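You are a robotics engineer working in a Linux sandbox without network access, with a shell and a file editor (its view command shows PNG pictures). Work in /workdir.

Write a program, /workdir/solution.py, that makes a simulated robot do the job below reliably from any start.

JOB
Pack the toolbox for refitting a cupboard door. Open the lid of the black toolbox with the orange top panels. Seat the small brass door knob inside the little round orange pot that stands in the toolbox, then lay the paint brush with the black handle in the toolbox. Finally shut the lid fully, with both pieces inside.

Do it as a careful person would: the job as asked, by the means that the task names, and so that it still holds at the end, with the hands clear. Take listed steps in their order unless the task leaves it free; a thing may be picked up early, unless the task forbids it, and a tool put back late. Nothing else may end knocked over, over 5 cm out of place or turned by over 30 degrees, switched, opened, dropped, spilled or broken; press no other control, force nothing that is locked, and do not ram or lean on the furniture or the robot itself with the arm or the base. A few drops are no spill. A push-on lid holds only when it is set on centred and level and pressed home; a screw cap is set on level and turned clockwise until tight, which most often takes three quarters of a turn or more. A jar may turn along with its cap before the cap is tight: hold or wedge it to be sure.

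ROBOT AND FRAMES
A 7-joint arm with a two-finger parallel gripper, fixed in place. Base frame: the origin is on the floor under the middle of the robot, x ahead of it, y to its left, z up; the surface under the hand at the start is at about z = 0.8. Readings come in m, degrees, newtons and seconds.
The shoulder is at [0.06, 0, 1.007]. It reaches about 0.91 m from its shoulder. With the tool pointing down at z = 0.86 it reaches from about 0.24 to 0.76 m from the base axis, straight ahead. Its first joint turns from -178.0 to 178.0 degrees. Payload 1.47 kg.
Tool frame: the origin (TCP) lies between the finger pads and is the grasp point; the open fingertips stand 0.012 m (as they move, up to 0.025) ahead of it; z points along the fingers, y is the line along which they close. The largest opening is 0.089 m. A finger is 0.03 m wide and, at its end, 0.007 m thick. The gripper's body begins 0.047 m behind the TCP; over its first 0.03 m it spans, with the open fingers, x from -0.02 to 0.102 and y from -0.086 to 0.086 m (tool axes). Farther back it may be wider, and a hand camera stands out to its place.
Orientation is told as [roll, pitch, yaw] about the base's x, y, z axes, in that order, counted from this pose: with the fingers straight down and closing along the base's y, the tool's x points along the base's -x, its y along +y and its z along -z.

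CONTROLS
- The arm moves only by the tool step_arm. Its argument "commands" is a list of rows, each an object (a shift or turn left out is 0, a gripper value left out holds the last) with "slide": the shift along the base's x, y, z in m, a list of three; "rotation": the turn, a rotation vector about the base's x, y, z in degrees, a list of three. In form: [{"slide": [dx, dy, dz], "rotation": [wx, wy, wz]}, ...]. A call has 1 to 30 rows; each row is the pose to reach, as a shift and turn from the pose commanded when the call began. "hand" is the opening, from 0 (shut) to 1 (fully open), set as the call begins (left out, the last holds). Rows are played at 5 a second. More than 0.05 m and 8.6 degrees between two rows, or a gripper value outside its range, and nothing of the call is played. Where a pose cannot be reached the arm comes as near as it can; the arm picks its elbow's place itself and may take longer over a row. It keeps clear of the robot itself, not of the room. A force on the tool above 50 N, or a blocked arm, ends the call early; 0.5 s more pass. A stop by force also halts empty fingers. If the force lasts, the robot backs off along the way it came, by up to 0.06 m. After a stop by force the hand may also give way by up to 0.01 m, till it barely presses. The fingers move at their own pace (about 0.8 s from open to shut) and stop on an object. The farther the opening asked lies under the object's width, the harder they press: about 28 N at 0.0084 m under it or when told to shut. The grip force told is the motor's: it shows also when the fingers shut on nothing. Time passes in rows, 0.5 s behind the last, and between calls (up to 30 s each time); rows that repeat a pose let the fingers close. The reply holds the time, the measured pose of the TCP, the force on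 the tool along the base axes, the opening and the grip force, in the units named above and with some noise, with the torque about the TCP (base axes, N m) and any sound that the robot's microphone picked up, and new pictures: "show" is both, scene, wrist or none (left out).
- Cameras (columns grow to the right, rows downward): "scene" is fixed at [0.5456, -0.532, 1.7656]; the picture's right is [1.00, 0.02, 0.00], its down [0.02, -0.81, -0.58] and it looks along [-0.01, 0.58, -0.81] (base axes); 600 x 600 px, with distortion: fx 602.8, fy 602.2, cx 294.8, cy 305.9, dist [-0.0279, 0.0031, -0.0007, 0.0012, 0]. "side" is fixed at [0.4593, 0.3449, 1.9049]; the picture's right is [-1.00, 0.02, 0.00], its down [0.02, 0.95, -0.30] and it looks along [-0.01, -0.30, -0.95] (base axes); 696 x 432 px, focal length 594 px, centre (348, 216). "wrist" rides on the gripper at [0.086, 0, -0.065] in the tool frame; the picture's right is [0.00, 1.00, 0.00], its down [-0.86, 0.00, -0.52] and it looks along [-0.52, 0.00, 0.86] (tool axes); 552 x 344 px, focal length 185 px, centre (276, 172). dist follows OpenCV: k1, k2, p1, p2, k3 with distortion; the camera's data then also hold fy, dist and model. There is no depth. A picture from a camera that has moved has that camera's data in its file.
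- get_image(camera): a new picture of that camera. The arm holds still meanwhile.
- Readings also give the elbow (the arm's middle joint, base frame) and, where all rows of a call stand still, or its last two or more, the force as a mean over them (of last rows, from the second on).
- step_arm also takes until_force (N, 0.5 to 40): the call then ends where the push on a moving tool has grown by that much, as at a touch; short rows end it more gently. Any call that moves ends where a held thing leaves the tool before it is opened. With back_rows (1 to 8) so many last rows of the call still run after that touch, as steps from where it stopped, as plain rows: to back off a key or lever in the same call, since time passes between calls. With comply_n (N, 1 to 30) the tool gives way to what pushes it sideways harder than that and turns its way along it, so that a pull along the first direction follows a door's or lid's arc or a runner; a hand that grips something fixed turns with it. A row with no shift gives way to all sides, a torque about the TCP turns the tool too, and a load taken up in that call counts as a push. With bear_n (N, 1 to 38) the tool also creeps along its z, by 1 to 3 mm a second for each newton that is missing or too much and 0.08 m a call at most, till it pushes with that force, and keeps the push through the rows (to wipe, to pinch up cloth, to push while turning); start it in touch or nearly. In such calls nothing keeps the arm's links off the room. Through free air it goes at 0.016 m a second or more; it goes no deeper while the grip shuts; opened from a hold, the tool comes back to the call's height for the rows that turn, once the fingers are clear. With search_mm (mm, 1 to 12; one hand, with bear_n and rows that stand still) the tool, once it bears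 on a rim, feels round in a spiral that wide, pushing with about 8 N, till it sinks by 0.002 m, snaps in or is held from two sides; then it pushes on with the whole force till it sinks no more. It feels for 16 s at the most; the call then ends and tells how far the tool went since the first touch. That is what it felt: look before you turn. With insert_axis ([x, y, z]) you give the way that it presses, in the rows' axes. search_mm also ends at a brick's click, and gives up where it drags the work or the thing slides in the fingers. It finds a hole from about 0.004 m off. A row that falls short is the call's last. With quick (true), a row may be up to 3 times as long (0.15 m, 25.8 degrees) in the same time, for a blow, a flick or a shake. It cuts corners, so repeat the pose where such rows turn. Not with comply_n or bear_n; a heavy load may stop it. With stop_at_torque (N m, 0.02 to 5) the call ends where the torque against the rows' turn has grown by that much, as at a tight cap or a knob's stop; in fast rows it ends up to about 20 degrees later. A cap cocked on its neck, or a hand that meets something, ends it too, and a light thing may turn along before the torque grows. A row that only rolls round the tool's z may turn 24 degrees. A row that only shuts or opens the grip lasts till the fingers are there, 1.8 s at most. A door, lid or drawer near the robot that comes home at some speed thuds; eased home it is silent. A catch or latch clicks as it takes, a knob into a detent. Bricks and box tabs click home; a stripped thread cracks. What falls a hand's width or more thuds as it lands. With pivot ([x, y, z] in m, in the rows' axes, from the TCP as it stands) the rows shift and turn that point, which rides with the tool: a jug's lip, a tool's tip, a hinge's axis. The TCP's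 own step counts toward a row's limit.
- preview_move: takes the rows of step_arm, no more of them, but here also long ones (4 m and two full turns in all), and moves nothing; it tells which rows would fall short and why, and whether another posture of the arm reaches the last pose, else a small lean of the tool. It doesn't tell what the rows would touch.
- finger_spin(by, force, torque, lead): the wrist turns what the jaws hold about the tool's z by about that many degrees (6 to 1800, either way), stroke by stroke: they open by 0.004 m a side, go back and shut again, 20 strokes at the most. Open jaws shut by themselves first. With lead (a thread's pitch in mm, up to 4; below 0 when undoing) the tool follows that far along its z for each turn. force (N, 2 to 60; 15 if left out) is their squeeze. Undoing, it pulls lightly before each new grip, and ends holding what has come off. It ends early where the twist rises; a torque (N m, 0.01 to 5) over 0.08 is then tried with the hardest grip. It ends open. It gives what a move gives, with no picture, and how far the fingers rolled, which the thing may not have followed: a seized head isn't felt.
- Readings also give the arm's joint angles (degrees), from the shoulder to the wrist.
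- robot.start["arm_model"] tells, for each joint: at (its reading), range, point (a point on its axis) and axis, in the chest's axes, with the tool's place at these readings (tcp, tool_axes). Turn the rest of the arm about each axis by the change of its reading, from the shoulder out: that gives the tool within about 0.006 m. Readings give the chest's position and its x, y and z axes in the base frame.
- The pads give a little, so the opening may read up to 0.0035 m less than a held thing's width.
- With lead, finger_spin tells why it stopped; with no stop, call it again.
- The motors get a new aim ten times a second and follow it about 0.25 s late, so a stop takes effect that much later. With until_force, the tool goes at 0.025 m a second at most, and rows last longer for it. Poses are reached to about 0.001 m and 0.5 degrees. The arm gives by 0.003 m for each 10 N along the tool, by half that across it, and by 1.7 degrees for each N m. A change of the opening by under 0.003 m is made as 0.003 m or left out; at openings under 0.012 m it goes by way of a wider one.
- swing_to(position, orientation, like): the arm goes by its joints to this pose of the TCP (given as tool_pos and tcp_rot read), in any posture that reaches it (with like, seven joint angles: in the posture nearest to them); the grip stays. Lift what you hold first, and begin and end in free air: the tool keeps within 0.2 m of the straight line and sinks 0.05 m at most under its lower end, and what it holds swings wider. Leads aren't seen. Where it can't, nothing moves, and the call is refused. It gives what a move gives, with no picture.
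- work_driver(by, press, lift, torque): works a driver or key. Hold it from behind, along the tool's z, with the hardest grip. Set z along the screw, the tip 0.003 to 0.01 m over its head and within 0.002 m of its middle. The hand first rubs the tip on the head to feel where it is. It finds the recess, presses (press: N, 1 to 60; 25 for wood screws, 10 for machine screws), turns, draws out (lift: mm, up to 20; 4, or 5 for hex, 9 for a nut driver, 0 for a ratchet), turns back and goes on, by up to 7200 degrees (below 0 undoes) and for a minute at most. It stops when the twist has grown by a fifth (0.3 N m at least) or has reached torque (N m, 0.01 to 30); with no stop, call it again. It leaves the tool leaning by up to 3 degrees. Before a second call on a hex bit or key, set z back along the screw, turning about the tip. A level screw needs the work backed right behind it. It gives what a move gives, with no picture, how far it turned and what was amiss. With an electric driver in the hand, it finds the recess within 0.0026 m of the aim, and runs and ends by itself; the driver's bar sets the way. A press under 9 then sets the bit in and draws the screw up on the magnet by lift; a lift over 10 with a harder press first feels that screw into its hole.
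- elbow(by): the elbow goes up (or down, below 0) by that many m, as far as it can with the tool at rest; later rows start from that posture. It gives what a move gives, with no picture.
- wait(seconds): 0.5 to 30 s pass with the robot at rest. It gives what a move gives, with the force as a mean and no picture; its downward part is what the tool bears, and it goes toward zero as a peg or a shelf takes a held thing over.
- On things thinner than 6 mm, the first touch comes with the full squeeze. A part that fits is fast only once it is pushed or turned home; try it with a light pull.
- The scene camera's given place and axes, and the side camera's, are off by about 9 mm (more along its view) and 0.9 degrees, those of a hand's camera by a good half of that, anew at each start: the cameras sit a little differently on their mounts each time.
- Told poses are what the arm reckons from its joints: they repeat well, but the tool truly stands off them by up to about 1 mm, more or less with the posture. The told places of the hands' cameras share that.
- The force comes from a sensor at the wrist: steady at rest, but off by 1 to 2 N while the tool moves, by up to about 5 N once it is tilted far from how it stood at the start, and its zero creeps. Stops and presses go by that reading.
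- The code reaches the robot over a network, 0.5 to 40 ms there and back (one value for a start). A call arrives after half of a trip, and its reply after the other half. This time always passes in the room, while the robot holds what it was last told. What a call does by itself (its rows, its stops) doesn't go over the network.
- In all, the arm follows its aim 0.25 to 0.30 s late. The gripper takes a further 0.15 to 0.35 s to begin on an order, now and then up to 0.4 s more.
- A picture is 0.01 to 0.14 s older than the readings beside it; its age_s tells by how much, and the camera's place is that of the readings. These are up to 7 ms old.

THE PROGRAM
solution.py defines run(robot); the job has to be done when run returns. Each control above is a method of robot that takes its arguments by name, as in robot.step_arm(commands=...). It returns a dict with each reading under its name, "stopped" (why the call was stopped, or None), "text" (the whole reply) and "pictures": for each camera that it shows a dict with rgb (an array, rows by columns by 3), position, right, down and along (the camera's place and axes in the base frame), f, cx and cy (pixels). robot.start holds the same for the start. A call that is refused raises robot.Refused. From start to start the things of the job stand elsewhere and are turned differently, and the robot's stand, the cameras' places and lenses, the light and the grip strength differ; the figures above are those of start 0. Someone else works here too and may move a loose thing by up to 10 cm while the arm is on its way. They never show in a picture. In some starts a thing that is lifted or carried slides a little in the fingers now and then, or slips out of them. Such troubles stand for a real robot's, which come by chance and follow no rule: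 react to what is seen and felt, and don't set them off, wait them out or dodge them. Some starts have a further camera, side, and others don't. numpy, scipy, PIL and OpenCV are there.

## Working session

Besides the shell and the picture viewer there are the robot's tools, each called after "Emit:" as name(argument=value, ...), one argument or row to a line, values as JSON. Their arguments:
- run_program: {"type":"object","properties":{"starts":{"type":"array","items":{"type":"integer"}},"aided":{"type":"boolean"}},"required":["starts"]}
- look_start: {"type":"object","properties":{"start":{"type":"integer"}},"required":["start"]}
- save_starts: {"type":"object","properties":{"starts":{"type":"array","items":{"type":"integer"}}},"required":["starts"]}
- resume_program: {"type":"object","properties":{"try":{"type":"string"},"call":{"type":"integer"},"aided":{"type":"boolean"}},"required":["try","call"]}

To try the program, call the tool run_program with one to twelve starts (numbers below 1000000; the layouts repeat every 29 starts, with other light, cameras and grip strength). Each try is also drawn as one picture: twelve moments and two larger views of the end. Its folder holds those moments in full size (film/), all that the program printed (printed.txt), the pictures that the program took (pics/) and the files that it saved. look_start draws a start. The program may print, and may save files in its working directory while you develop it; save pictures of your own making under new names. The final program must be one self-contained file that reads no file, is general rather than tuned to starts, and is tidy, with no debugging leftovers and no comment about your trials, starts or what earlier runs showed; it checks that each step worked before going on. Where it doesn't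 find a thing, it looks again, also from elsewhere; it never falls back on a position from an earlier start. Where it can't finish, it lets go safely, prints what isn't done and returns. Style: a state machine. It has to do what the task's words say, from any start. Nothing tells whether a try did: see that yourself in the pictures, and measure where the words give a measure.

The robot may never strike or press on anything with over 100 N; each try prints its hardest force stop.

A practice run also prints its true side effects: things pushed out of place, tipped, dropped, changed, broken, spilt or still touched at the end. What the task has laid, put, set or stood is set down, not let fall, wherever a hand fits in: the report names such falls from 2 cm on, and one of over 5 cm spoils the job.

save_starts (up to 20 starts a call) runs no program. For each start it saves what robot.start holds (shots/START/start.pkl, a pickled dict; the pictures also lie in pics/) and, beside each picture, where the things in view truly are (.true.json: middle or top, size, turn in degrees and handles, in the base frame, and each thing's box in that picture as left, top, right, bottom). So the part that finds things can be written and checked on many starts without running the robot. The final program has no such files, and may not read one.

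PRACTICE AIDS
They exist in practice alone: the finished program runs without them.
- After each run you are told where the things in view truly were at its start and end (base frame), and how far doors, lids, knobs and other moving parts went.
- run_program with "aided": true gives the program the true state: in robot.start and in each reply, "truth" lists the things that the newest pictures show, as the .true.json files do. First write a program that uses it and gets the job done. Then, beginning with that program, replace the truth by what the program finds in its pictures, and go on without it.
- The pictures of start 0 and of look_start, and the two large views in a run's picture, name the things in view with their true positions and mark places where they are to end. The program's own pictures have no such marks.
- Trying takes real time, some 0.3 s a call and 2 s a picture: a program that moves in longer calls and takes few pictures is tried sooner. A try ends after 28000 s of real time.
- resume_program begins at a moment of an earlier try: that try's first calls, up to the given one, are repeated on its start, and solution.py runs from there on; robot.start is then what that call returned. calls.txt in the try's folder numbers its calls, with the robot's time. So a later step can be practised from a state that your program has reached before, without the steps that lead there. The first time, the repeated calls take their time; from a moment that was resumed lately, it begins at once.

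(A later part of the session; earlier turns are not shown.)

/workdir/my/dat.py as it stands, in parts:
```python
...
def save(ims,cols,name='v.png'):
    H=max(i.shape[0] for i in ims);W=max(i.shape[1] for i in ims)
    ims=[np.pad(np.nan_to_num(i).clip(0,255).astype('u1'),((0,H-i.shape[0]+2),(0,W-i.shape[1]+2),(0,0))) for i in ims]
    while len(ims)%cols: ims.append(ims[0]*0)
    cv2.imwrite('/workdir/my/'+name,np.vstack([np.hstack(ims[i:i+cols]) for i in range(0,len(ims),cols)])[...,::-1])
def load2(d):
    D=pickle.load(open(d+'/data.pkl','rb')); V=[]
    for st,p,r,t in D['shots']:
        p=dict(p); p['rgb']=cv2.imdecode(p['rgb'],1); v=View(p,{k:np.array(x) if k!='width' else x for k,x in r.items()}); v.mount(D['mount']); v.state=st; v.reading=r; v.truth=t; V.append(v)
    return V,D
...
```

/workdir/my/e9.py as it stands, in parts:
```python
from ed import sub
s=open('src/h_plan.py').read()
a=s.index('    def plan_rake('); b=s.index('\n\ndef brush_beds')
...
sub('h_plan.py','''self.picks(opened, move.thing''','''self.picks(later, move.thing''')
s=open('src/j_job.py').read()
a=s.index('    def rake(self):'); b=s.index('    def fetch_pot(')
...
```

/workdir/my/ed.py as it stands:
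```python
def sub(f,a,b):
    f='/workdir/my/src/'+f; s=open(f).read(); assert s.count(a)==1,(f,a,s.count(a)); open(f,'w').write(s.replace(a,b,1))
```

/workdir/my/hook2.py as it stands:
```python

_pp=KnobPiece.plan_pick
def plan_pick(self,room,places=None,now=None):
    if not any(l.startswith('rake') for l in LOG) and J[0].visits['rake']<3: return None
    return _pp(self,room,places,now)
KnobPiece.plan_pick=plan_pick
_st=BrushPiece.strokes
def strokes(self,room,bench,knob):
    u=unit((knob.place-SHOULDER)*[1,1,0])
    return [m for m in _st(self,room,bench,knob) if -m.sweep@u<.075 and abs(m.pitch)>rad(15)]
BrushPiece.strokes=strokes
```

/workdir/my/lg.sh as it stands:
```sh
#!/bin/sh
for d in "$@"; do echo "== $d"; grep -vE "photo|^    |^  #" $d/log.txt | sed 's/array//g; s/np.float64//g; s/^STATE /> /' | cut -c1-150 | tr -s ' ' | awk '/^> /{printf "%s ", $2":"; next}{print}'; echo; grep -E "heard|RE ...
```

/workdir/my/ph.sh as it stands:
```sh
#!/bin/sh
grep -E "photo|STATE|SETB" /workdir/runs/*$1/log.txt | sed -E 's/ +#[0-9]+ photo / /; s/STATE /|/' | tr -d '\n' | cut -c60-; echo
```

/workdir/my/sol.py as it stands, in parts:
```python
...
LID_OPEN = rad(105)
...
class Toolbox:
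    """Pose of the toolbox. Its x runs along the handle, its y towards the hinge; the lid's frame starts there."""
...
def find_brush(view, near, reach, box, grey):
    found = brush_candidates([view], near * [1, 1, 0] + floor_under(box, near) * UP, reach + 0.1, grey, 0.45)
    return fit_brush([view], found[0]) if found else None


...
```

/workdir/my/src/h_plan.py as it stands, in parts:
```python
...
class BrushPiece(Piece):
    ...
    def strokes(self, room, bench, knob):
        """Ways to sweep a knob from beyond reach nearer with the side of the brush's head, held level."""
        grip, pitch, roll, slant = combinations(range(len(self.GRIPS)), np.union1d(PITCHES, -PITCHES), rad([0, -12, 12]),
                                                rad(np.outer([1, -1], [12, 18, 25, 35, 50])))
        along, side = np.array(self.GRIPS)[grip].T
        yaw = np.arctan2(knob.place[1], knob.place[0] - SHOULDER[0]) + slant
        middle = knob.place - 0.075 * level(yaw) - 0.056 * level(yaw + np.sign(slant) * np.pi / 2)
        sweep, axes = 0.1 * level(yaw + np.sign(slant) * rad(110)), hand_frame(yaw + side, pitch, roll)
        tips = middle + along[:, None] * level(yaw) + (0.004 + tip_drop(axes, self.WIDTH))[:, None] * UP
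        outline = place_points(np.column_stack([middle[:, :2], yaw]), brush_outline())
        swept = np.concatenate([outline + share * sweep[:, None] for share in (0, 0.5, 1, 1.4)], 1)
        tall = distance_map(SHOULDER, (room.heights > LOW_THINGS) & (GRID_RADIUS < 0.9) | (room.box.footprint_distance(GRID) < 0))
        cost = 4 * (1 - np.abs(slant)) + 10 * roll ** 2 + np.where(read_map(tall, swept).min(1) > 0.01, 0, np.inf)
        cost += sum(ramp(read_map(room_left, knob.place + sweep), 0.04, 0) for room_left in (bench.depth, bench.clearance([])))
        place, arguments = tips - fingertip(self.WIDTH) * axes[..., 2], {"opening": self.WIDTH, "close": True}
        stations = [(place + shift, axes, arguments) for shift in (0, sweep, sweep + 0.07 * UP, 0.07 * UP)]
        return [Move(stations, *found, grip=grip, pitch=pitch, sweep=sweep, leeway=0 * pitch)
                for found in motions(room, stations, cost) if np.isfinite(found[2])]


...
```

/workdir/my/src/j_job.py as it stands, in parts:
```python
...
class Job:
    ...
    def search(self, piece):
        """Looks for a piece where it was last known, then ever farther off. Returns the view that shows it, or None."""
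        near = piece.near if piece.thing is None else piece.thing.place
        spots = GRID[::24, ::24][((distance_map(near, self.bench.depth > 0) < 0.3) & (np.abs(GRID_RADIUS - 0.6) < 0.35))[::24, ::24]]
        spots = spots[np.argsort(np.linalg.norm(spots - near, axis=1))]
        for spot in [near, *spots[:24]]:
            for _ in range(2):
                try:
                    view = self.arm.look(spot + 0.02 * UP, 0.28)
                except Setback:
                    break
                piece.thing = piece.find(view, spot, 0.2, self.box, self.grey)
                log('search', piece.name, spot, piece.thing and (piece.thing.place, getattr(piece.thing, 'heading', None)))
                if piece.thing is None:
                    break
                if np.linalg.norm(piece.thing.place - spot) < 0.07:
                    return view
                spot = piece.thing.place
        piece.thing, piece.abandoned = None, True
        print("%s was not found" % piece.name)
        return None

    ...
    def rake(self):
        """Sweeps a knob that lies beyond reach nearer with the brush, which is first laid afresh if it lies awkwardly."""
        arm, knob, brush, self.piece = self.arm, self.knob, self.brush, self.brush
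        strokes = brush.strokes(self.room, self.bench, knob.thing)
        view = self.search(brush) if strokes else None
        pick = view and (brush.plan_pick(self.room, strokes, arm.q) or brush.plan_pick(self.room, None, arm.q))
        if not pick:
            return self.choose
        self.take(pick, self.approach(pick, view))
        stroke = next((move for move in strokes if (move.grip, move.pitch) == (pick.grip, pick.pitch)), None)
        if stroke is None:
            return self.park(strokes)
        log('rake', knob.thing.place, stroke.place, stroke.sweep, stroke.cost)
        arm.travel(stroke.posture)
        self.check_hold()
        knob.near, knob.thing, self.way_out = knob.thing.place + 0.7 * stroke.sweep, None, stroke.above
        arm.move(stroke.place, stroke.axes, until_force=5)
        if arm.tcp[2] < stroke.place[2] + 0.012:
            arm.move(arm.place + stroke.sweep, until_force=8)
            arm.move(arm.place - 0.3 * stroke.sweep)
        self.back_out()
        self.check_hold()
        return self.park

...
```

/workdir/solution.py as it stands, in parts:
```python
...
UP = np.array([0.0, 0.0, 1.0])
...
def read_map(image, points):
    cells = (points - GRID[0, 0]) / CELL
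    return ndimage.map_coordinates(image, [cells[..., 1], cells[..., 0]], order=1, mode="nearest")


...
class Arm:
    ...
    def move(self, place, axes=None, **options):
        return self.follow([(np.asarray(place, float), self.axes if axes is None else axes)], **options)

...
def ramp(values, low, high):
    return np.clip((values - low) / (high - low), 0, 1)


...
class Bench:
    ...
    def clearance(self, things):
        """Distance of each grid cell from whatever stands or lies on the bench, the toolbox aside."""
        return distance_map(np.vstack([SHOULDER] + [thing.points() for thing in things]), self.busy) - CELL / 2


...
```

Emit:
run_program(
  starts=[277,283,272,289],
  aided=true,
)

```text
start 277: the program ran to its end; ended at 291 s after 164 calls; force stops 0; side effects: none; picture: runs/030_start277/film.png
truly, at the start (base frame, m): toolbox lid middle [0.323, -0.391, 0.935], turned to -0.0 degrees (shut 0.0, open 105.0); cupboard knob middle [0.887, -0.214, 0.817], turned -166.0 degrees; back box middle [0.328, -0.516, 0.828], turned -176.0 degrees; paint brush middle [0.569, -0.08, 0.808], turned 137.0 degrees; toolbox middle [0.323, -0.391, 0.857], turned -86.0 degrees
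truly, at the end (base frame, m): toolbox lid middle [0.323, -0.391, 0.935], turned to -0.0 degrees (shut 0.0, open 105.0); cupboard knob middle [0.336, -0.518, 0.827], turned 81.0 degrees; paint brush middle [0.365, -0.363, 0.814], turned 87.0 degrees; toolbox middle [0.323, -0.391, 0.857], turned -86.0 degrees
truly, parts that move: toolbox lid turns from 0 (shut) to 105 (open) degrees: -0 at the start, -0 to 105 on the way, -0 at the end; ultrasonic bath start button slides from 0 (shut) to 4 (open) mm: -0 at the start, -0 to -0 on the way, -0 at the end; fuse tester switch turns from 0 (shut) to 56 (open) degrees: -0 at the start, -0 to -0 on the way, -0 at the end
The toolbox is packed and shut.
534 s real, 291 sim

start 283: the program ran to its end; ended at 282 s after 163 calls; force stops 0; side effects: stick was pushed out of place; stick was pushed out of place; stick was pushed out of place; picture: runs/030_start283/film.png
truly, at the start (base frame, m): toolbox lid middle [0.334, -0.263, 0.935], turned to -0.0 degrees (shut 0.0, open 105.0); cupboard knob middle [0.944, -0.12, 0.817], turned -64.0 degrees; paint brush middle [0.604, -0.045, 0.808], turned 137.0 degrees; toolbox middle [0.334, -0.264, 0.857], turned 176.0 degrees
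truly, at the end (base frame, m): toolbox lid middle [0.334, -0.263, 0.935], turned to -0.0 degrees (shut 0.0, open 105.0); cupboard knob middle [0.213, -0.248, 0.827], turned 123.0 degrees; paint brush middle [0.361, -0.216, 0.814], turned 4.0 degrees; toolbox middle [0.334, -0.263, 0.857], turned 176.0 degrees
truly, parts that move: toolbox lid turns from 0 (shut) to 105 (open) degrees: -0 at the start, -0 to 105 on the way, -0 at the end; ultrasonic bath start button slides from 0 (shut) to 4 (open) mm: -0 at the start, -0 to -0 on the way, -0 at the end; fuse tester switch turns from 0 (shut) to 56 (open) degrees: -0 at the start, -0 to -0 on the way, -0 at the end
The toolbox is packed and shut.
523 s real, 282 sim

start 272: the program ran to its end; ended at 386 s after 202 calls; force stops 0; side effects: none; picture: runs/030_start272/film.png
truly, at the start (base frame, m): toolbox lid middle [0.455, 0.173, 0.935], turned to -0.0 degrees (shut 0.0, open 105.0); cupboard knob middle [0.914, -0.182, 0.817], turned -31.0 degrees; paint brush middle [0.804, 0.306, 0.808], turned -89.0 degrees; toolbox middle [0.455, 0.173, 0.857], turned 111.0 degrees; ultrasonic bath plug middle [0.292, -0.32, 0.93], turned 90.0 degrees; ultrasonic bath start button middle [0.48, -0.163, 0.881], slid to -0.0 (shut 0.0, open 0.004); ultrasonic bath middle [0.47, -0.245, 0.855], turned 90.0 degrees; ultrasonic bath cord middle [0.343, -0.308, 0.827]; fuse tester switch middle [0.518, -0.435, 0.855], turned to -0.0 degrees (shut 0.0, open 56.0)
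truly, at the end (base frame, m): toolbox lid middle [0.455, 0.173, 0.935], turned to -0.0 degrees (shut 0.0, open 105.0); cupboard knob middle [0.407, 0.292, 0.827], turned -139.0 degrees; paint brush middle [0.518, 0.143, 0.814], turned -62.0 degrees; toolbox middle [0.455, 0.173, 0.857], turned 111.0 degrees
truly, parts that move: toolbox lid turns from 0 (shut) to 105 (open) degrees: -0 at the start, -0 to 105 on the way, -0 at the end; ultrasonic bath start button slides from 0 (shut) to 4 (open) mm: -0 at the start, -0 to -0 on the way, -0 at the end; fuse tester switch turns from 0 (shut) to 56 (open) degrees: -0 at the start, -0 to -0 on the way, -0 at the end; hot air station switch turns from 0 (shut) to 56 (open) degrees: -0 at the start, -0 to -0 on the way, -0 at the end; hot air station heat dial turns from 0 (shut) to 180 (open) degrees: 0 at the start, 0 to 0 on the way, 0 at the end
fetch: the knob slipped out of the fingers
fetch: the knob is not where it was
The toolbox is packed and shut.
685 s real, 386 sim

start 289: the program ran to its end; ended at 249 s after 153 calls; force stops 0; side effects: none; picture: runs/030_start289/film.png
truly, at the start (base frame, m): toolbox lid middle [0.61, -0.011, 0.935], turned to -0.0 degrees (shut 0.0, open 105.0); cupboard knob middle [0.688, -0.604, 0.817], turned 162.0 degrees; paint brush middle [0.839, -0.286, 0.808], turned 47.0 degrees; toolbox middle [0.61, -0.01, 0.857], turned 10.0 degrees
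truly, at the end (base frame, m): toolbox lid middle [0.61, -0.011, 0.935], turned to -0.0 degrees (shut 0.0, open 105.0); cupboard knob middle [0.735, 0.006, 0.827], turned -94.0 degrees; paint brush middle [0.602, 0.037, 0.814], turned 18.0 degrees; toolbox middle [0.61, -0.01, 0.857], turned 10.0 degrees
truly, parts that move: toolbox lid turns from 0 (shut) to 105 (open) degrees: -0 at the start, -0 to 105 on the way, -0 at the end; ultrasonic bath start button slides from 0 (shut) to 4 (open) mm: -0 at the start, -0 to -0 on the way, -0 at the end; fuse tester switch turns from 0 (shut) to 56 (open) degrees: -0 at the start, -0 to -0 on the way, -0 at the end; hot air station switch turns from 0 (shut) to 56 (open) degrees: -0 at the start, -0 to -0 on the way, -0 at the end; hot air station heat dial turns from 0 (shut) to 180 (open) degrees: 0 at the start, 0 to 0 on the way, 0 at the end
fetch: the fingers did not get hold of the knob
The toolbox is packed and shut.
424 s real, 249 sim
```

```bash
cd /workdir/my; for s in 277 283 272 289; do echo == $s; grep -A12 "^rake" /workdir/runs/030_start$s/log.txt | grep -E "rake|step_arm" | sed 's/stopped in.*/STOP/' | cut -c1-130| head -4; grep -E "^STATE (rake|park)|^search the knob|SETB" /workdir/runs/030_start$s/log.txt | cut -c1-110 | head -9; done
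```

```text
== 277
rake [ 0.888 -0.216  0.8  ] [ 0.829 -0.095  0.833] [-0.086 -0.051  0.   ] 2.2546707480056707
  #60 t75 step_arm 17 {} [ 0.829 -0.094  0.904] w0.0200 F [-0.1 -0.2 -0.4] 
  #61 t79 step_arm 3 {'until_force': 5} [ 0.829 -0.094  0.835] w0.0200 F [ 0.  -0.1  1.2] STOP
  #62 t83 step_arm 4 {'until_force': 8} [ 0.742 -0.145  0.835] w0.0200 F [0.1 0.2 0.6] 
STATE rake
STATE park
search the knob [ 0.828 -0.251  0.8  ] (array([ 0.832, -0.273,  0.8  ]), None)
search the knob [ 0.832 -0.273  0.8  ] (array([ 0.832, -0.276,  0.8  ]), None)
== 283
rake [ 0.942 -0.12   0.8  ] [0.849 0.001 0.836] [-0.08  -0.061  0.   ] 2.783203905559585
  #64 t82 step_arm 3 {'until_force': 5} [0.848 0.001 0.836] w0.0200 F [-0.1  0.2 -1. ] 
  #65 t88 step_arm 4 {'until_force': 8} [ 0.77  -0.06   0.836] w0.0200 F [ 0.  -0.1 -1.6] 
  #66 t88 step_arm 1 {} [ 0.793 -0.043  0.836] w0.0200 F [-0.2 -0.3 -0.7] 
STATE rake
STATE park
search the knob [ 0.886 -0.162  0.8  ] (array([ 0.891, -0.181,  0.8  ]), None)
search the knob [ 0.891 -0.181  0.8  ] (array([ 0.891, -0.183,  0.8  ]), None)
== 272
STATE rake
STATE rake
STATE rake
search the knob [ 0.915 -0.18   0.8  ] (array([ 0.913, -0.182,  0.8  ]), None)
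SETBACK fetch the knob slipped out of the fingers
search the knob [ 0.88  -0.172  0.8  ] (array([ 0.895, -0.144,  0.8  ]), np.float64(1.7802358370342162))
search the knob [ 0.895 -0.144  0.8  ] (array([ 0.895, -0.144,  0.8  ]), np.float64(1.7802358370342162))
SETBACK fetch the knob is not where it was
search the knob [ 0.895 -0.144  0.8  ] (array([ 0.894, -0.144,  0.8  ]), np.float64(1.7802358370342162))
== 289
STATE rake
STATE rake
STATE rake
search the knob [ 0.684 -0.606  0.8  ] (array([ 0.688, -0.605,  0.8  ]), None)
SETBACK fetch the fingers did not get hold of the knob
search the knob [ 0.688 -0.605  0.8  ] (array([ 0.601, -0.562,  0.8  ]), None)
search the knob [ 0.601 -0.562  0.8  ] (array([ 0.603, -0.562,  0.8  ]), None)
```

```bash
cd /workdir/my; cat > e8.py <<'E'
from ed import sub
sub('j_job.py','''        arm.move(stroke.place, stroke.axes, until_force=5)
        if arm.tcp[2] < stroke.place[2] + 0.012:
            arm.move(arm.place + stroke.sweep, until_force=8)
            arm.move(arm.place - 0.3 * stroke.sweep)
''','''        arm.move(stroke.place - 0.008 * UP, stroke.axes, step=0.005, until_force=2.5)
        if arm.tcp[2] < stroke.place[2] + 0.02:
            arm.move(arm.place + 0.012 * UP)
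            arm.move(arm.place + stroke.sweep, until_force=8)
            arm.move(arm.place - 0.3 * stroke.sweep)
''')
sub('h_plan.py','''        cost += sum(ramp(read_map(room_left, knob.place + sweep), 0.04, 0) for room_left in (bench.depth, bench.clearance([])))
''','''        cost += ramp(read_map(bench.depth, knob.place + sweep), 0.04, 0)
        cost += 3 * ramp(read_map(bench.clearance([]), knob.place + 0.8 * sweep), 0.04, 0)
''')
E
PYTHONPATH=. python e8.py; ./mk.sh; sed -i 's/-m.sweep@u<.075 and abs(m.pitch)>rad(15)/-m.sweep@u<.085 and abs(m.pitch)>rad(25)/' hook2.py; cat hook2.py >> /workdir/solution.py
```

```text
(no output)
```

Emit:
run_program(
  starts=[312,281,301,278],
  aided=true,
)

```text
start 312: the program ran to its end; ended at 279 s after 159 calls; force stops 0; side effects: none; picture: runs/031_start312/film.png
truly, at the start (base frame, m): toolbox lid middle [0.334, -0.263, 0.935], turned to -0.0 degrees (shut 0.0, open 105.0); cupboard knob middle [0.944, -0.12, 0.817], turned -64.0 degrees; paint brush middle [0.604, -0.045, 0.808], turned 137.0 degrees; toolbox middle [0.334, -0.264, 0.857], turned 176.0 degrees
truly, at the end (base frame, m): toolbox lid middle [0.334, -0.263, 0.935], turned to -0.0 degrees (shut 0.0, open 105.0); cupboard knob middle [0.22, -0.249, 0.827], turned 137.0 degrees; paint brush middle [0.358, -0.313, 0.814], turned -12.0 degrees; toolbox middle [0.334, -0.264, 0.857], turned 176.0 degrees
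truly, parts that move: toolbox lid turns from 0 (shut) to 105 (open) degrees: -0 at the start, -0 to 105 on the way, -0 at the end; ultrasonic bath start button slides from 0 (shut) to 4 (open) mm: -0 at the start, -0 to -0 on the way, -0 at the end
The toolbox is packed and shut.
538 s real, 278 sim

start 281: the program ran to its end; ended at 270 s after 156 calls; force stops 0; side effects: stick tipped; stick was pushed out of place; picture: runs/031_start281/film.png
truly, at the start (base frame, m): toolbox lid middle [0.321, -0.356, 0.935], turned to -0.0 degrees (shut 0.0, open 105.0); cupboard knob middle [0.894, -0.178, 0.817], turned -130.0 degrees; paint brush middle [0.569, -0.08, 0.808], turned 137.0 degrees; toolbox middle [0.32, -0.356, 0.857], turned 119.0 degrees
truly, at the end (base frame, m): toolbox lid middle [0.32, -0.356, 0.935], turned to -0.0 degrees (shut 0.0, open 105.0); cupboard knob middle [0.268, -0.243, 0.827], turned 114.0 degrees; paint brush middle [0.302, -0.422, 0.814], turned -68.0 degrees; toolbox middle [0.32, -0.356, 0.857], turned 119.0 degrees; paint brush middle [0.515, -0.12, 0.808], turned 132.0 degrees; paper strip middle [0.549, -0.115, 0.8], its own corners [[0.622, -0.283, 0.8], [0.717, -0.188, 0.8], [0.477, 0.053, 0.8], [0.381, -0.043, 0.8]], 100% lying open
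truly, parts that move: toolbox lid turns from 0 (shut) to 105 (open) degrees: -0 at the start, -0 to 105 on the way, -0 at the end; ultrasonic bath start button slides from 0 (shut) to 4 (open) mm: -0 at the start, -0 to -0 on the way, -0 at the end
The toolbox is packed and shut.
534 s real, 270 sim

start 301: the program ran to its end; ended at 428 s after 236 calls; force stops 0; side effects: none; picture: runs/031_start301/film.png
truly, at the start (base frame, m): toolbox lid middle [0.455, 0.173, 0.935], turned to -0.0 degrees (shut 0.0, open 105.0); cupboard knob middle [0.914, -0.182, 0.817], turned -31.0 degrees; paint brush middle [0.804, 0.306, 0.808], turned -89.0 degrees; toolbox middle [0.455, 0.173, 0.857], turned 111.0 degrees
truly, at the end (base frame, m): toolbox lid middle [0.455, 0.173, 0.935], turned to -0.0 degrees (shut 0.0, open 105.0); cupboard knob middle [0.416, 0.29, 0.827], turned 118.0 degrees; paint brush middle [0.41, 0.13, 0.814], turned 109.0 degrees; toolbox middle [0.455, 0.173, 0.857], turned 111.0 degrees
truly, parts that move: toolbox lid turns from 0 (shut) to 105 (open) degrees: -0 at the start, -0 to 105 on the way, -0 at the end; ultrasonic bath start button slides from 0 (shut) to 4 (open) mm: -0 at the start, -0 to -0 on the way, -0 at the end; hot air station switch turns from 0 (shut) to 56 (open) degrees: -0 at the start, -0 to -0 on the way, -0 at the end; hot air station heat dial turns from 0 (shut) to 180 (open) degrees: 0 at the start, 0 to 0 on the way, 0 at the end; fuse tester switch turns from 0 (shut) to 56 (open) degrees: -0 at the start, -0 to -0 on the way, -0 at the end
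fetch: the fingers did not get hold of the brush
fetch: the fingers did not get hold of the brush
fetch: the brush slipped out of the fingers
The toolbox is packed and shut.
756 s real, 428 sim

start 278: the program ran to its end; ended at 341 s after 206 calls; force stops 0; side effects: none; picture: runs/031_start278/film.png
truly, at the start (base frame, m): toolbox lid middle [0.495, 0.003, 0.935], turned to -0.0 degrees (shut 0.0, open 105.0); cupboard knob middle [0.814, 0.458, 0.817], turned 165.0 degrees; paint brush middle [0.459, 0.345, 0.808], turned -178.0 degrees; toolbox middle [0.495, 0.003, 0.857], turned -97.0 degrees
truly, at the end (base frame, m): toolbox lid middle [0.495, 0.002, 0.935], turned to -0.0 degrees (shut 0.0, open 105.0); cupboard knob middle [0.483, -0.131, 0.827], turned -99.0 degrees; paint brush middle [0.549, 0.046, 0.814], turned 76.0 degrees; toolbox middle [0.495, 0.002, 0.857], turned -96.0 degrees
truly, parts that move: toolbox lid turns from 0 (shut) to 105 (open) degrees: -0 at the start, -0 to 105 on the way, -0 at the end; ultrasonic bath start button slides from 0 (shut) to 4 (open) mm: -0 at the start, -0 to -0 on the way, -0 at the end; fuse tester switch turns from 0 (shut) to 56 (open) degrees: -0 at the start, -0 to -0 on the way, -0 at the end
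The toolbox is packed and shut.
629 s real, 341 sim
```

```bash
cd /workdir/my; for s in 312 281 301 278; do echo == $s; grep -A12 "^rake" /workdir/runs/031_start$s/log.txt | grep -E "rake|step_arm" | sed 's/stopped in.*/STOP/' | cut -c1-130| head -5; grep -E "^STATE (rake|park)|^search the knob|SETB" /workdir/runs/031_start$s/log.txt | cut -c1-110 | head -9; done; ./lg.sh /workdir/runs/031_start301 | grep -v "^search" | head -30 | cut -c1-130; ./ph.sh 031_start281
```

```text
== 312
rake [ 0.942 -0.12   0.8  ] [ 0.856 -0.016  0.833] [-0.072 -0.07   0.   ] 3.072544750079283
  #61 t76 step_arm 16 {'until_force': 2.5} [ 0.856 -0.016  0.836] w0.0200 F [0.5 0.1 0.9] STOP
  #62 t77 step_arm 1 {} [ 0.855 -0.016  0.848] w0.0200 F [ 0.   0.5 -0.7] 
  #63 t81 step_arm 4 {'until_force': 8} [ 0.784 -0.086  0.848] w0.0200 F [ 0.3  0.4 -0.6] 
  #64 t82 step_arm 1 {} [ 0.805 -0.065  0.848] w0.0200 F [ 0.   0.7 -0.7] 
STATE rake
STATE park
search the knob [ 0.892 -0.169  0.8  ] (array([ 0.901, -0.188,  0.8  ]), None)
search the knob [ 0.901 -0.188  0.8  ] (array([ 0.902, -0.188,  0.8  ]), None)
== 281
rake [ 0.894 -0.18   0.8  ] [ 0.83  -0.061  0.833] [-0.084 -0.054  0.   ] 2.3907017609124734
  #62 t77 step_arm 16 {'until_force': 2.5} [ 0.83  -0.061  0.835] w0.0200 F [-0.5  0.   0.4] STOP
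  #63 t78 step_arm 1 {} [ 0.83  -0.061  0.846] w0.0200 F [-0.6  0.2 -0.5] 
  #64 t83 step_arm 4 {'until_force': 8} [ 0.746 -0.116  0.847] w0.0200 F [-0.4  0.4 -0.6] 
  #65 t84 step_arm 1 {} [ 0.771 -0.099  0.846] w0.0200 F [-0.8  0.4 -0.2] 
STATE rake
STATE park
search the knob [ 0.835 -0.218  0.8  ] (array([ 0.838, -0.239,  0.8  ]), None)
search the knob [ 0.838 -0.239  0.8  ] (array([ 0.838, -0.239,  0.8  ]), None)
== 301
STATE rake
STATE rake
STATE rake
search the knob [ 0.915 -0.18   0.8  ] (array([ 0.914, -0.185,  0.8  ]), None)
STATE park
STATE park
search the knob [ 0.724 -0.116  0.8  ] (array([ 0.72, -0.12,  0.8 ]), None)
SETBACK fetch the fingers did not get hold of the brush
SETBACK fetch the fingers did not get hold of the brush
== 278
rake [0.816 0.459 0.8  ] [0.697 0.518 0.836] [-0.04  -0.092  0.   ] 2.175460419330716
  #61 t72 step_arm 16 {} [0.697 0.518 0.907] w0.0201 F [ 0.2  0.  -0.1] 
  #62 t76 step_arm 16 {'until_force': 2.5} [0.697 0.518 0.837] w0.0201 F [0.1 0.  0.7] STOP
  #63 t77 step_arm 1 {} [0.697 0.518 0.849] w0.0201 F [ 0.2 -0.2 -0.4] 
  #64 t82 step_arm 4 {'until_force': 8} [0.656 0.427 0.849] w0.0201 F [ 0.1 -0.1 -0.6] 
STATE rake
STATE park
search the knob [0.788 0.395 0.8  ] (array([0.801, 0.38 , 0.8  ]), None)
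search the knob [0.801 0.38  0.8  ] (array([0.801, 0.381, 0.8  ]), None)
== /workdir/runs/031_start301
survey: prepare: rake: prepare: rake: prepare: rake: prepare: direct the knob None
fetch: search the knob [ 0.915 -0.18 0.8 ] (([ 0.914, -0.185, 0.8 ]), None)
pick the knob [ 0.901 -0.176 0.837] pitch/roll [64. 12.] cost 1.8 [0.001 0.001 0. ]
park: park the knob [ 0.726 -0.1 0.838] 1.7932031384665579
short of place [ 0. -0. 0.004]
prepare: direct the knob 0.12983865728945887
direct the brush None
fetch: search the brush [0.804 0.306 0.8 ] (([0.805, 0.307, 0.8 ]), None)
pick the brush [0.793 0.336 0.834] pitch/roll [-10. -24.] cost 1.5 0 [0. 0. 0.]
park: park the brush [ 0.626 -0.188 0.835] 1.5590352985856915
short of place [ 0. -0. 0.005]
prepare: direct the knob 0.12983865728945887
direct the brush 0.061451711982706964
open_lid: grip [ 0. 180. 0. -25. 54.] off 1.0
inspect: pot [ 0.126 -0.003 0.806] True share 2.3752314e-21 brush False
fetch: search the knob [ 0.724 -0.116 0.8 ] (([ 0.72, -0.12, 0.8 ]), None)
pick the knob [ 0.717 -0.119 0.846] pitch/roll [10. 0.] cost 0.2 [0.001 0.002 0. ]
stow: stow [ 0.002 -0.001 0. ] the knob [10. 0.] cost 0.2
short of place [-0. -0. -0.003]
inspect: pot [ 0.123 -0.005 0.806] True share 1.0 brush False
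fetch: search the brush [ 0.604 -0.164 0.8 ] (([ 0.604, -0.164, 0.8 ]), None)
pick the brush [ 0.62 -0.2 0.828] pitch/roll [-10. 0.] cost 0.7 1 [0. 0. 0.]
SETBACK fetch the fingers did not get hold of the brush
recover: inspect: pot [ 0.123 -0.004 0.806] True share 1.0 brush False
fetch: search the brush [ 0.604 -0.164 0.8 ] (([ 0.616, -0.223, 0.8 ]), None)
pick the brush [ 0.633 -0.254 0.829] pitch/roll [ 0. -8.] cost 0.8 1 [0. 0. 0.]
SETBACK fetch the fingers did not get hold of the brush
recover: inspect: pot [ 0.125 -0.005 0.806] True share 1.0 brush False
fetch: search the brush [ 0.616 -0.223 0.8 ] (([ 0.608, -0.228, 0.8 ]), None)
0|prepare|rake 21 22|park|prepare 23|open_lid 24 25|inspect 26 27|fetch 28 29|stow 30|inspect 31 32|fetch 33 34|stow|inspect 35 36|shut_lid 37|locate_box 38 39|finish
```

```bash
cd /workdir/my; ./ph.sh 031_start301; grep -A3 "^pick the brush" /workdir/runs/031_start301/log.txt | sed 's/stopped in.*/STOP/' | cut -c1-130 | tail -19;  python - <<'E'
from dat import *
V,D=load2('/workdir/runs/031_start281'); W,_=load2('/workdir/runs/031_start301')
f=[i for i,v in enumerate(W) if v.state=='fetch']; print(f)
save([V[23].rgb,V[28].rgb,W[f[-6]].rgb,W[f[-5]].rgb],2)
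E
```

```text
0|prepare|rake|prepare|rake|prepare|rake|prepare|fetch 21 22|park|prepare|fetch 23 24|park|prepare|open_lid 25 26|inspect 27 28|fetch 29 30|stow 31|inspect 32 33 34 35|fetch 36 37SETBACK fetch the fingers did not get hold of the brush|recover|inspect 38 39|fetch 40 41SETBACK fetch the fingers did not get hold of the brush|recover|inspect 42 43 44 45|fetch 46 47SETBACK fetch the brush slipped out of the fingers|recover|inspect 48 49 50 51|fetch 52 53|stow|inspect 54 55 56 57|shut_lid 58|locate_box 59 60|finish

pick the brush [ 0.62  -0.2    0.828] pitch/roll [-10.   0.] cost 0.7 1 [0. 0. 0.]
  #139 t263 step_arm 3 {'until_force': 6} [ 0.62  -0.2    0.843] w0.0340 F [ 0.3 -0.8  0.4] STOP
  #140 t263 step_arm 1 {'hand': 0.382} [ 0.62  -0.2    0.843] w0.0340 F [ 0.  -0.4  2.1] 
SETBACK fetch the fingers did not get hold of the brush
--
pick the brush [ 0.633 -0.254  0.829] pitch/roll [ 0. -8.] cost 0.8 1 [0. 0. 0.]
  #154 t286 step_arm 3 {'until_force': 6} [ 0.632 -0.254  0.844] w0.0340 F [-0.3 -0.7  1.1] STOP
  #155 t286 step_arm 1 {'hand': 0.382} [ 0.632 -0.254  0.844] w0.0340 F [ 0.1 -0.6  0.3] 
SETBACK fetch the fingers did not get hold of the brush
--
pick the brush [ 0.623 -0.259  0.826] pitch/roll [0. 0.] cost 0.7 0 [0. 0. 0.]
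  #174 t316 step_arm 3 {'until_force': 6} [ 0.622 -0.259  0.826] w0.0344 F [ 0.3 -0.3 -0.2] 
  #175 t318 step_arm 1 {'hand': 0.0} [ 0.622 -0.259  0.826] w0.0200 F [ 0.5 -0.3 -0.1] 
  #176 t319 step_arm 6 {} [ 0.623 -0.26   0.889] w0.0000 F [ 0.1 -0.1  0. ] STOP
--
pick the brush [ 0.625 -0.26   0.826] pitch/roll [0. 0.] cost 0.7 0 [0. 0. 0.]
  #194 t347 step_arm 3 {'until_force': 6} [ 0.625 -0.26   0.825] w0.0340 F [ 0.1 -0.6 -0.2] 
  #195 t348 step_arm 1 {'hand': 0.0} [ 0.625 -0.26   0.826] w0.0200 F [ 0.5 -0.7  0. ] 
  #196 t350 step_arm 6 {} [ 0.625 -0.26   0.916] w0.0200 F [ 0.1 -0.5 -0.5] 
[21, 22, 23, 24, 29, 30, 36, 37, 40, 41, 46, 47, 52, 53]
```

View /workdir/my/v.png

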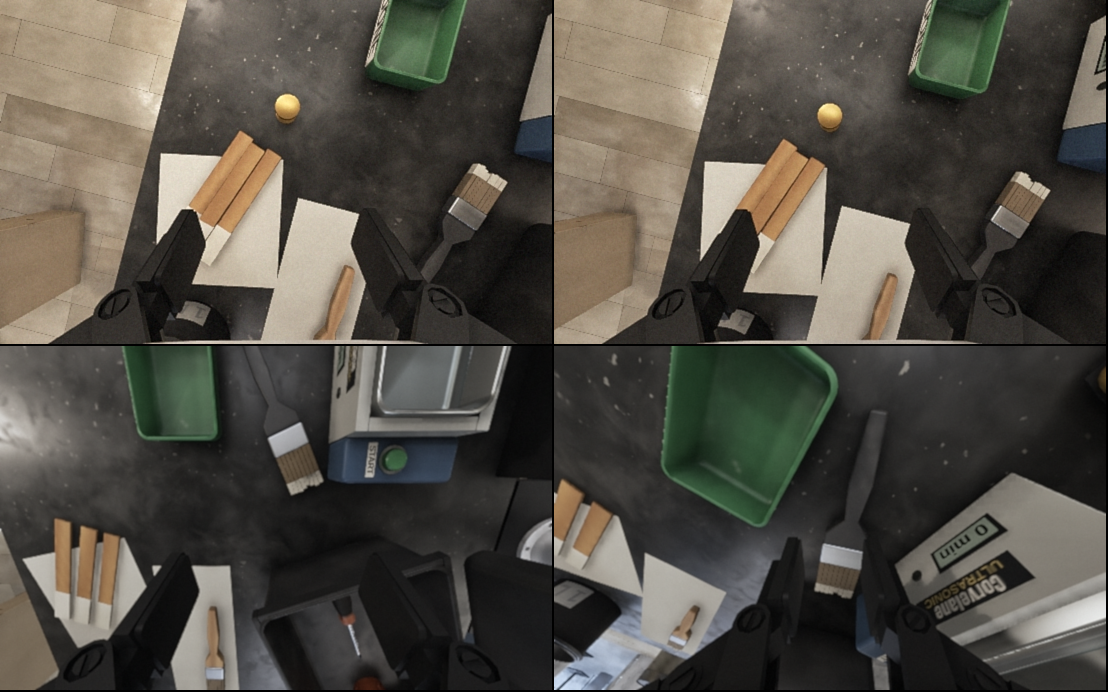

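```bash
cd /workdir/my; python - <<'E'
from dat import *
W,D=load2('/workdir/runs/031_start301'); box=Toolbox(*D['box'],LID_OPEN)
for i in (36,37,40,41,46,47,52):
    t=[t for t in W[i].truth if t['name']=='paint brush' and t['centre'][0]<.7]
    b=find_brush(W[i],np.array([.61,-.2,.8]),.2,box,D['grey'])
    print(i,[{k:v for k,v in x.items() if k in('centre','turn','yaw','tilt','turn_deg')} for x in t],b and (b.place,round(np.degrees(b.yaw),1)))
print(t)
E
```

```text
36 [{'centre': [0.604, -0.164, 0.808], 'yaw': 113.0, 'tilt': 0}] (array([ 0.6044, -0.1642,  0.8   ]), np.float64(113.2))
37 [{'centre': [0.604, -0.164, 0.808], 'yaw': 113.0, 'tilt': 0}] (array([ 0.6037, -0.162 ,  0.8   ]), np.float64(113.1))
40 [{'centre': [0.606, -0.228, 0.808], 'yaw': 114.0, 'tilt': 0}] (array([ 0.6159, -0.2225,  0.8   ]), np.float64(122.6))
41 [{'centre': [0.606, -0.228, 0.808], 'yaw': 114.0, 'tilt': 0}] None
46 [{'centre': [0.607, -0.228, 0.808], 'yaw': 114.0, 'tilt': 0}] (array([ 0.6078, -0.228 ,  0.8   ]), np.float64(114.5))
47 [{'centre': [0.607, -0.228, 0.808], 'yaw': 114.0, 'tilt': 0}] None
52 [{'centre': [0.61, -0.228, 0.808], 'yaw': 116.0, 'tilt': 0}] (array([ 0.61  , -0.2283,  0.8   ]), np.float64(115.9))
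[{'name': 'paint brush', 'centre': [0.61, -0.228, 0.808], 'size': [0.222, 0.05, 0.016], 'yaw': 116.0, 'tilt': 0, 'foot_top_z': [0.8, 0.816]}]
```

```bash
cd /workdir/my; cat > e8.py <<'E'
from ed import sub
sub('j_job.py','''arm.move(arm.place + 0.012 * UP)''','''arm.move(arm.place + 0.017 * UP)''')
sub('j_job.py','''            for _ in range(2):
                try:''','''            for centred in (0.035, 0.07):
                try:''')
sub('j_job.py','''piece.thing.place - spot) < 0.07:''','''piece.thing.place - spot) < centred:''')
sub('h_plan.py','''        cost += ramp(read_map(bench.depth, knob.place + sweep), 0.04, 0)
        cost += 3 * ramp(read_map(bench.clearance([]), knob.place + 0.8 * sweep), 0.04, 0)
''','''        clearance = bench.clearance([])
        cost += 3 * ramp(read_map(clearance, knob.place + 0.8 * sweep), 0.04, 0) + 2 * (read_map(clearance, swept) < 0).mean(1)
        cost += ramp(read_map(bench.depth, knob.place + sweep), 0.04, 0)
''')
E
PYTHONPATH=. python e8.py; ./mk.sh; cat hook2.py >> /workdir/solution.py
```

```text
(no output)
```

Emit:
run_program(
  starts=[310,306,298,309],
  aided=true,
)

```text
start 310: the program ran to its end; ended at 264 s after 155 calls; force stops 0; side effects: none; picture: runs/032_start310/film.png
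truly, at the start (base frame, m): toolbox lid middle [0.321, -0.356, 0.935], turned to -0.0 degrees (shut 0.0, open 105.0); cupboard knob middle [0.894, -0.178, 0.817], turned -130.0 degrees; paint brush middle [0.569, -0.08, 0.808], turned 137.0 degrees; toolbox middle [0.32, -0.356, 0.857], turned 119.0 degrees
truly, at the end (base frame, m): toolbox lid middle [0.32, -0.356, 0.935], turned to -0.0 degrees (shut 0.0, open 105.0); cupboard knob middle [0.267, -0.239, 0.827], turned 53.0 degrees; paint brush middle [0.386, -0.375, 0.814], turned -54.0 degrees; toolbox middle [0.32, -0.356, 0.857], turned 119.0 degrees; paint brush middle [0.515, -0.12, 0.808], turned 132.0 degrees; paper strip middle [0.549, -0.115, 0.8], its own corners [[0.622, -0.283, 0.8], [0.717, -0.188, 0.8], [0.477, 0.053, 0.8], [0.381, -0.043, 0.8]], 100% lying open
truly, parts that move: toolbox lid turns from 0 (shut) to 105 (open) degrees: -0 at the start, -0 to 105 on the way, -0 at the end; ultrasonic bath start button slides from 0 (shut) to 4 (open) mm: -0 at the start, -0 to -0 on the way, -0 at the end
The toolbox is packed and shut.
489 s real, 264 sim

start 306: the program ran to its end; ended at 308 s after 174 calls; force stops 0; side effects: none; picture: runs/032_start306/film.png
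truly, at the start (base frame, m): toolbox lid middle [0.323, -0.391, 0.935], turned to -0.0 degrees (shut 0.0, open 105.0); cupboard knob middle [0.887, -0.214, 0.817], turned -166.0 degrees; paint brush middle [0.569, -0.08, 0.808], turned 137.0 degrees; toolbox middle [0.323, -0.391, 0.857], turned -86.0 degrees; paint brush middle [0.515, -0.12, 0.808], turned 132.0 degrees
truly, at the end (base frame, m): toolbox lid middle [0.32, -0.391, 0.935], turned to -0.0 degrees (shut 0.0, open 105.0); cupboard knob middle [0.336, -0.514, 0.827], turned 116.0 degrees; paint brush middle [0.362, -0.364, 0.814], turned 88.0 degrees; toolbox middle [0.32, -0.391, 0.857], turned -86.0 degrees
truly, parts that move: toolbox lid turns from 0 (shut) to 105 (open) degrees: -0 at the start, -0 to 105 on the way, -0 at the end; ultrasonic bath start button slides from 0 (shut) to 4 (open) mm: -0 at the start, -0 to -0 on the way, -0 at the end; fuse tester switch turns from 0 (shut) to 56 (open) degrees: -0 at the start, -0 to -0 on the way, -0 at the end
park: the brush did not come down where it should
The toolbox is packed and shut.
560 s real, 308 sim

start 298: the program ran to its end; ended at 338 s after 204 calls; force stops 0; side effects: none; picture: runs/032_start298/film.png
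truly, at the start (base frame, m): toolbox lid middle [0.315, -0.351, 0.935], turned to -0.0 degrees (shut 0.0, open 105.0); cupboard knob middle [0.898, -0.183, 0.817], turned -135.0 degrees; paint brush middle [0.606, -0.114, 0.808], turned 132.0 degrees; toolbox middle [0.315, -0.351, 0.857], turned -167.0 degrees
truly, at the end (base frame, m): toolbox lid middle [0.316, -0.351, 0.935], turned to -0.0 degrees (shut 0.0, open 105.0); cupboard knob middle [0.199, -0.373, 0.827], turned 86.0 degrees; paint brush middle [0.352, -0.392, 0.814], turned 6.0 degrees; toolbox middle [0.316, -0.351, 0.857], turned -167.0 degrees; paint brush middle [0.515, -0.12, 0.808], turned 132.0 degrees; ultrasonic bath start button middle [0.596, -0.554, 0.881], slid to -0.0 (shut 0.0, open 0.004); paper strip middle [0.549, -0.115, 0.8], its own corners [[0.622, -0.283, 0.8], [0.717, -0.188, 0.8], [0.477, 0.053, 0.8], [0.381, -0.043, 0.8]], 100% lying open
truly, parts that move: toolbox lid turns from 0 (shut) to 105 (open) degrees: -0 at the start, -0 to 105 on the way, -0 at the end; ultrasonic bath start button slides from 0 (shut) to 4 (open) mm: -0 at the start, -0 to -0 on the way, -0 at the end; fuse tester switch turns from 0 (shut) to 56 (open) degrees: -0 at the start, -0 to -0 on the way, -0 at the end
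The toolbox is packed and shut.
645 s real, 338 sim

start 309: the program ran to its end; ended at 467 s after 248 calls; force stops 0; side effects: none; picture: runs/032_start309/film.png
truly, at the start (base frame, m): toolbox lid middle [0.513, 0.119, 0.935], turned to -0.0 degrees (shut 0.0, open 105.0); cupboard knob middle [0.819, -0.157, 0.817], turned -163.0 degrees; paint brush middle [0.799, 0.287, 0.808], turned -85.0 degrees; toolbox middle [0.513, 0.119, 0.857], turned 84.0 degrees
truly, at the end (base frame, m): toolbox lid middle [0.513, 0.119, 0.935], turned to -0.0 degrees (shut 0.0, open 105.0); cupboard knob middle [0.534, 0.245, 0.827], turned -85.0 degrees; paint brush middle [0.457, 0.075, 0.814], turned -104.0 degrees; toolbox middle [0.512, 0.119, 0.857], turned 84.0 degrees; ultrasonic bath start button middle [0.48, -0.163, 0.881], slid to -0.0 (shut 0.0, open 0.004); ultrasonic bath middle [0.47, -0.245, 0.855], turned 90.0 degrees; paint brush middle [0.73, 0.201, 0.808], turned 87.0 degrees
truly, parts that move: toolbox lid turns from 0 (shut) to 105 (open) degrees: -0 at the start, -0 to 105 on the way, -0 at the end; ultrasonic bath start button slides from 0 (shut) to 4 (open) mm: -0 at the start, -0 to -0 on the way, -0 at the end; fuse tester switch turns from 0 (shut) to 56 (open) degrees: -0 at the start, -0 to -0 on the way, -0 at the end; hot air station switch turns from 0 (shut) to 56 (open) degrees: -0 at the start, -0 to -0 on the way, -0 at the end; hot air station heat dial turns from 0 (shut) to 180 (open) degrees: 0 at the start, 0 to 0 on the way, 0 at the end
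fetch: the fingers did not get hold of the knob
fetch: the knob slipped out of the fingers
The toolbox is packed and shut.
860 s real, 467 sim
```

```bash
cd /workdir/my; for s in 310 306 298 309; do echo == $s; grep -E "^rake|^STATE (rake|park)|^search the knob|SETB|^short|^park" /workdir/runs/032_start$s/log.txt | cut -c1-110 | head -12; done; grep -B7 "SETBACK park" /workdir/runs/032_start306/log.txt | sed 's/stopped in.*/STOP/' | cut -c1-130
```

```text
== 310
STATE rake
rake [ 0.891 -0.18   0.8  ] [ 0.813 -0.07   0.833] [-0.077 -0.064  0.   ] 3.8375658371148074
STATE park
park the brush [ 0.534 -0.313  0.831] 0.957638963240008
short of place [ 0.     0.    -0.002]
search the knob [ 0.837 -0.225  0.8  ] (array([ 0.845, -0.247,  0.8  ]), None)
search the knob [ 0.845 -0.247  0.8  ] (array([ 0.845, -0.247,  0.8  ]), None)
short of place [-0.    -0.    -0.003]
short of place [0.    0.    0.001]
== 306
STATE rake
rake [ 0.885 -0.213  0.8  ] [ 0.848 -0.084  0.833] [-0.094 -0.035  0.   ] 2.832926408925543
STATE park
park the brush [ 0.702 -0.274  0.831] 3.030909174842302
short of place [ 0.001 -0.     0.033]
SETBACK park the brush did not come down where it should
STATE park
park the brush [ 0.687 -0.309  0.831] 3.1104453747446703
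short of place [-0.    -0.001 -0.001]
search the knob [ 0.819 -0.238  0.8  ] (array([ 0.82 , -0.263,  0.8  ]), None)
search the knob [ 0.82  -0.263  0.8  ] (array([ 0.82 , -0.262,  0.8  ]), None)
short of place [ 0.     0.    -0.003]
== 298
STATE rake
rake [ 0.897 -0.183  0.8  ] [ 0.834 -0.064  0.833] [-0.084 -0.054  0.   ] 3.3778591538027722
STATE park
park the brush [ 0.673 -0.287  0.836] 1.6511669776495839
short of place [-0.     0.     0.006]
search the knob [ 0.838 -0.221  0.8  ] (array([ 0.847, -0.243,  0.8  ]), None)
search the knob [ 0.847 -0.243  0.8  ] (array([ 0.847, -0.243,  0.8  ]), None)
short of place [-0.    -0.    -0.002]
short of place [ 0.    -0.001  0.   ]
== 309
STATE rake
STATE rake
STATE rake
STATE park
park the brush [ 0.614 -0.284  0.835] 1.6710607602304752
short of place [0.    0.    0.006]
search the knob [ 0.819 -0.159  0.8  ] (array([ 0.816, -0.156,  0.8  ]), None)
SETBACK fetch the fingers did not get hold of the knob
search the knob [ 0.816 -0.156  0.8  ] (array([ 0.899, -0.165,  0.8  ]), None)
search the knob [ 0.899 -0.165  0.8  ] (array([ 0.901, -0.169,  0.8  ]), None)
search the knob [ 0.901 -0.169  0.8  ] (array([ 0.904, -0.167,  0.8  ]), None)
SETBACK fetch the knob slipped out of the fingers
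  #68 t88 step_arm 6 {} [ 0.848 -0.083  0.903] w0.0200 F [-0.1  0.  -1.1] 
STATE park
park the brush [ 0.702 -0.274  0.831] 3.030909174842302
  #71 t101 step_arm 2 {'until_force': 8} [ 0.703 -0.274  0.866] w0.0200 F [-0.1 -0.2 -0.8] 
  #72 t102 step_arm 15 {'until_force': 4} [ 0.703 -0.274  0.864] w0.0200 F [-0.2 -0.2 -0.8] STOP
  #73 t104 wait 0 {'seconds': 0.8} [ 0.702 -0.274  0.863] w0.0200 F [-0.4 -0.3 -1. ] 
short of place [ 0.001 -0.     0.033]
SETBACK park the brush did not come down where it should
```

```bash
cd /workdir/my; cat mk.sh; wc -l src/*.py; ls /workdir/runs | tail -20
```

```text
#!/bin/sh
cd /workdir/my; cat src/[a-w]_*.py > sol.py; cat sol.py src/x_dev.py > /workdir/solution.py; python -m py_compile /workdir/solution.py
   227 src/a_head.py
   266 src/b_world.py
   197 src/c_arm.py
   146 src/d_box.py
   143 src/e_room.py
   301 src/f_things.py
   365 src/h_plan.py
   488 src/j_job.py
    42 src/x_dev.py
  2175 total
028_start244
028_start245
028_start249
028_start251
028_start252
028_start253
028_start254
029_start219
030_start272
030_start277
030_start283
030_start289
031_start278
031_start281
031_start301
031_start312
032_start298
032_start306
032_start309
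032_start310
```

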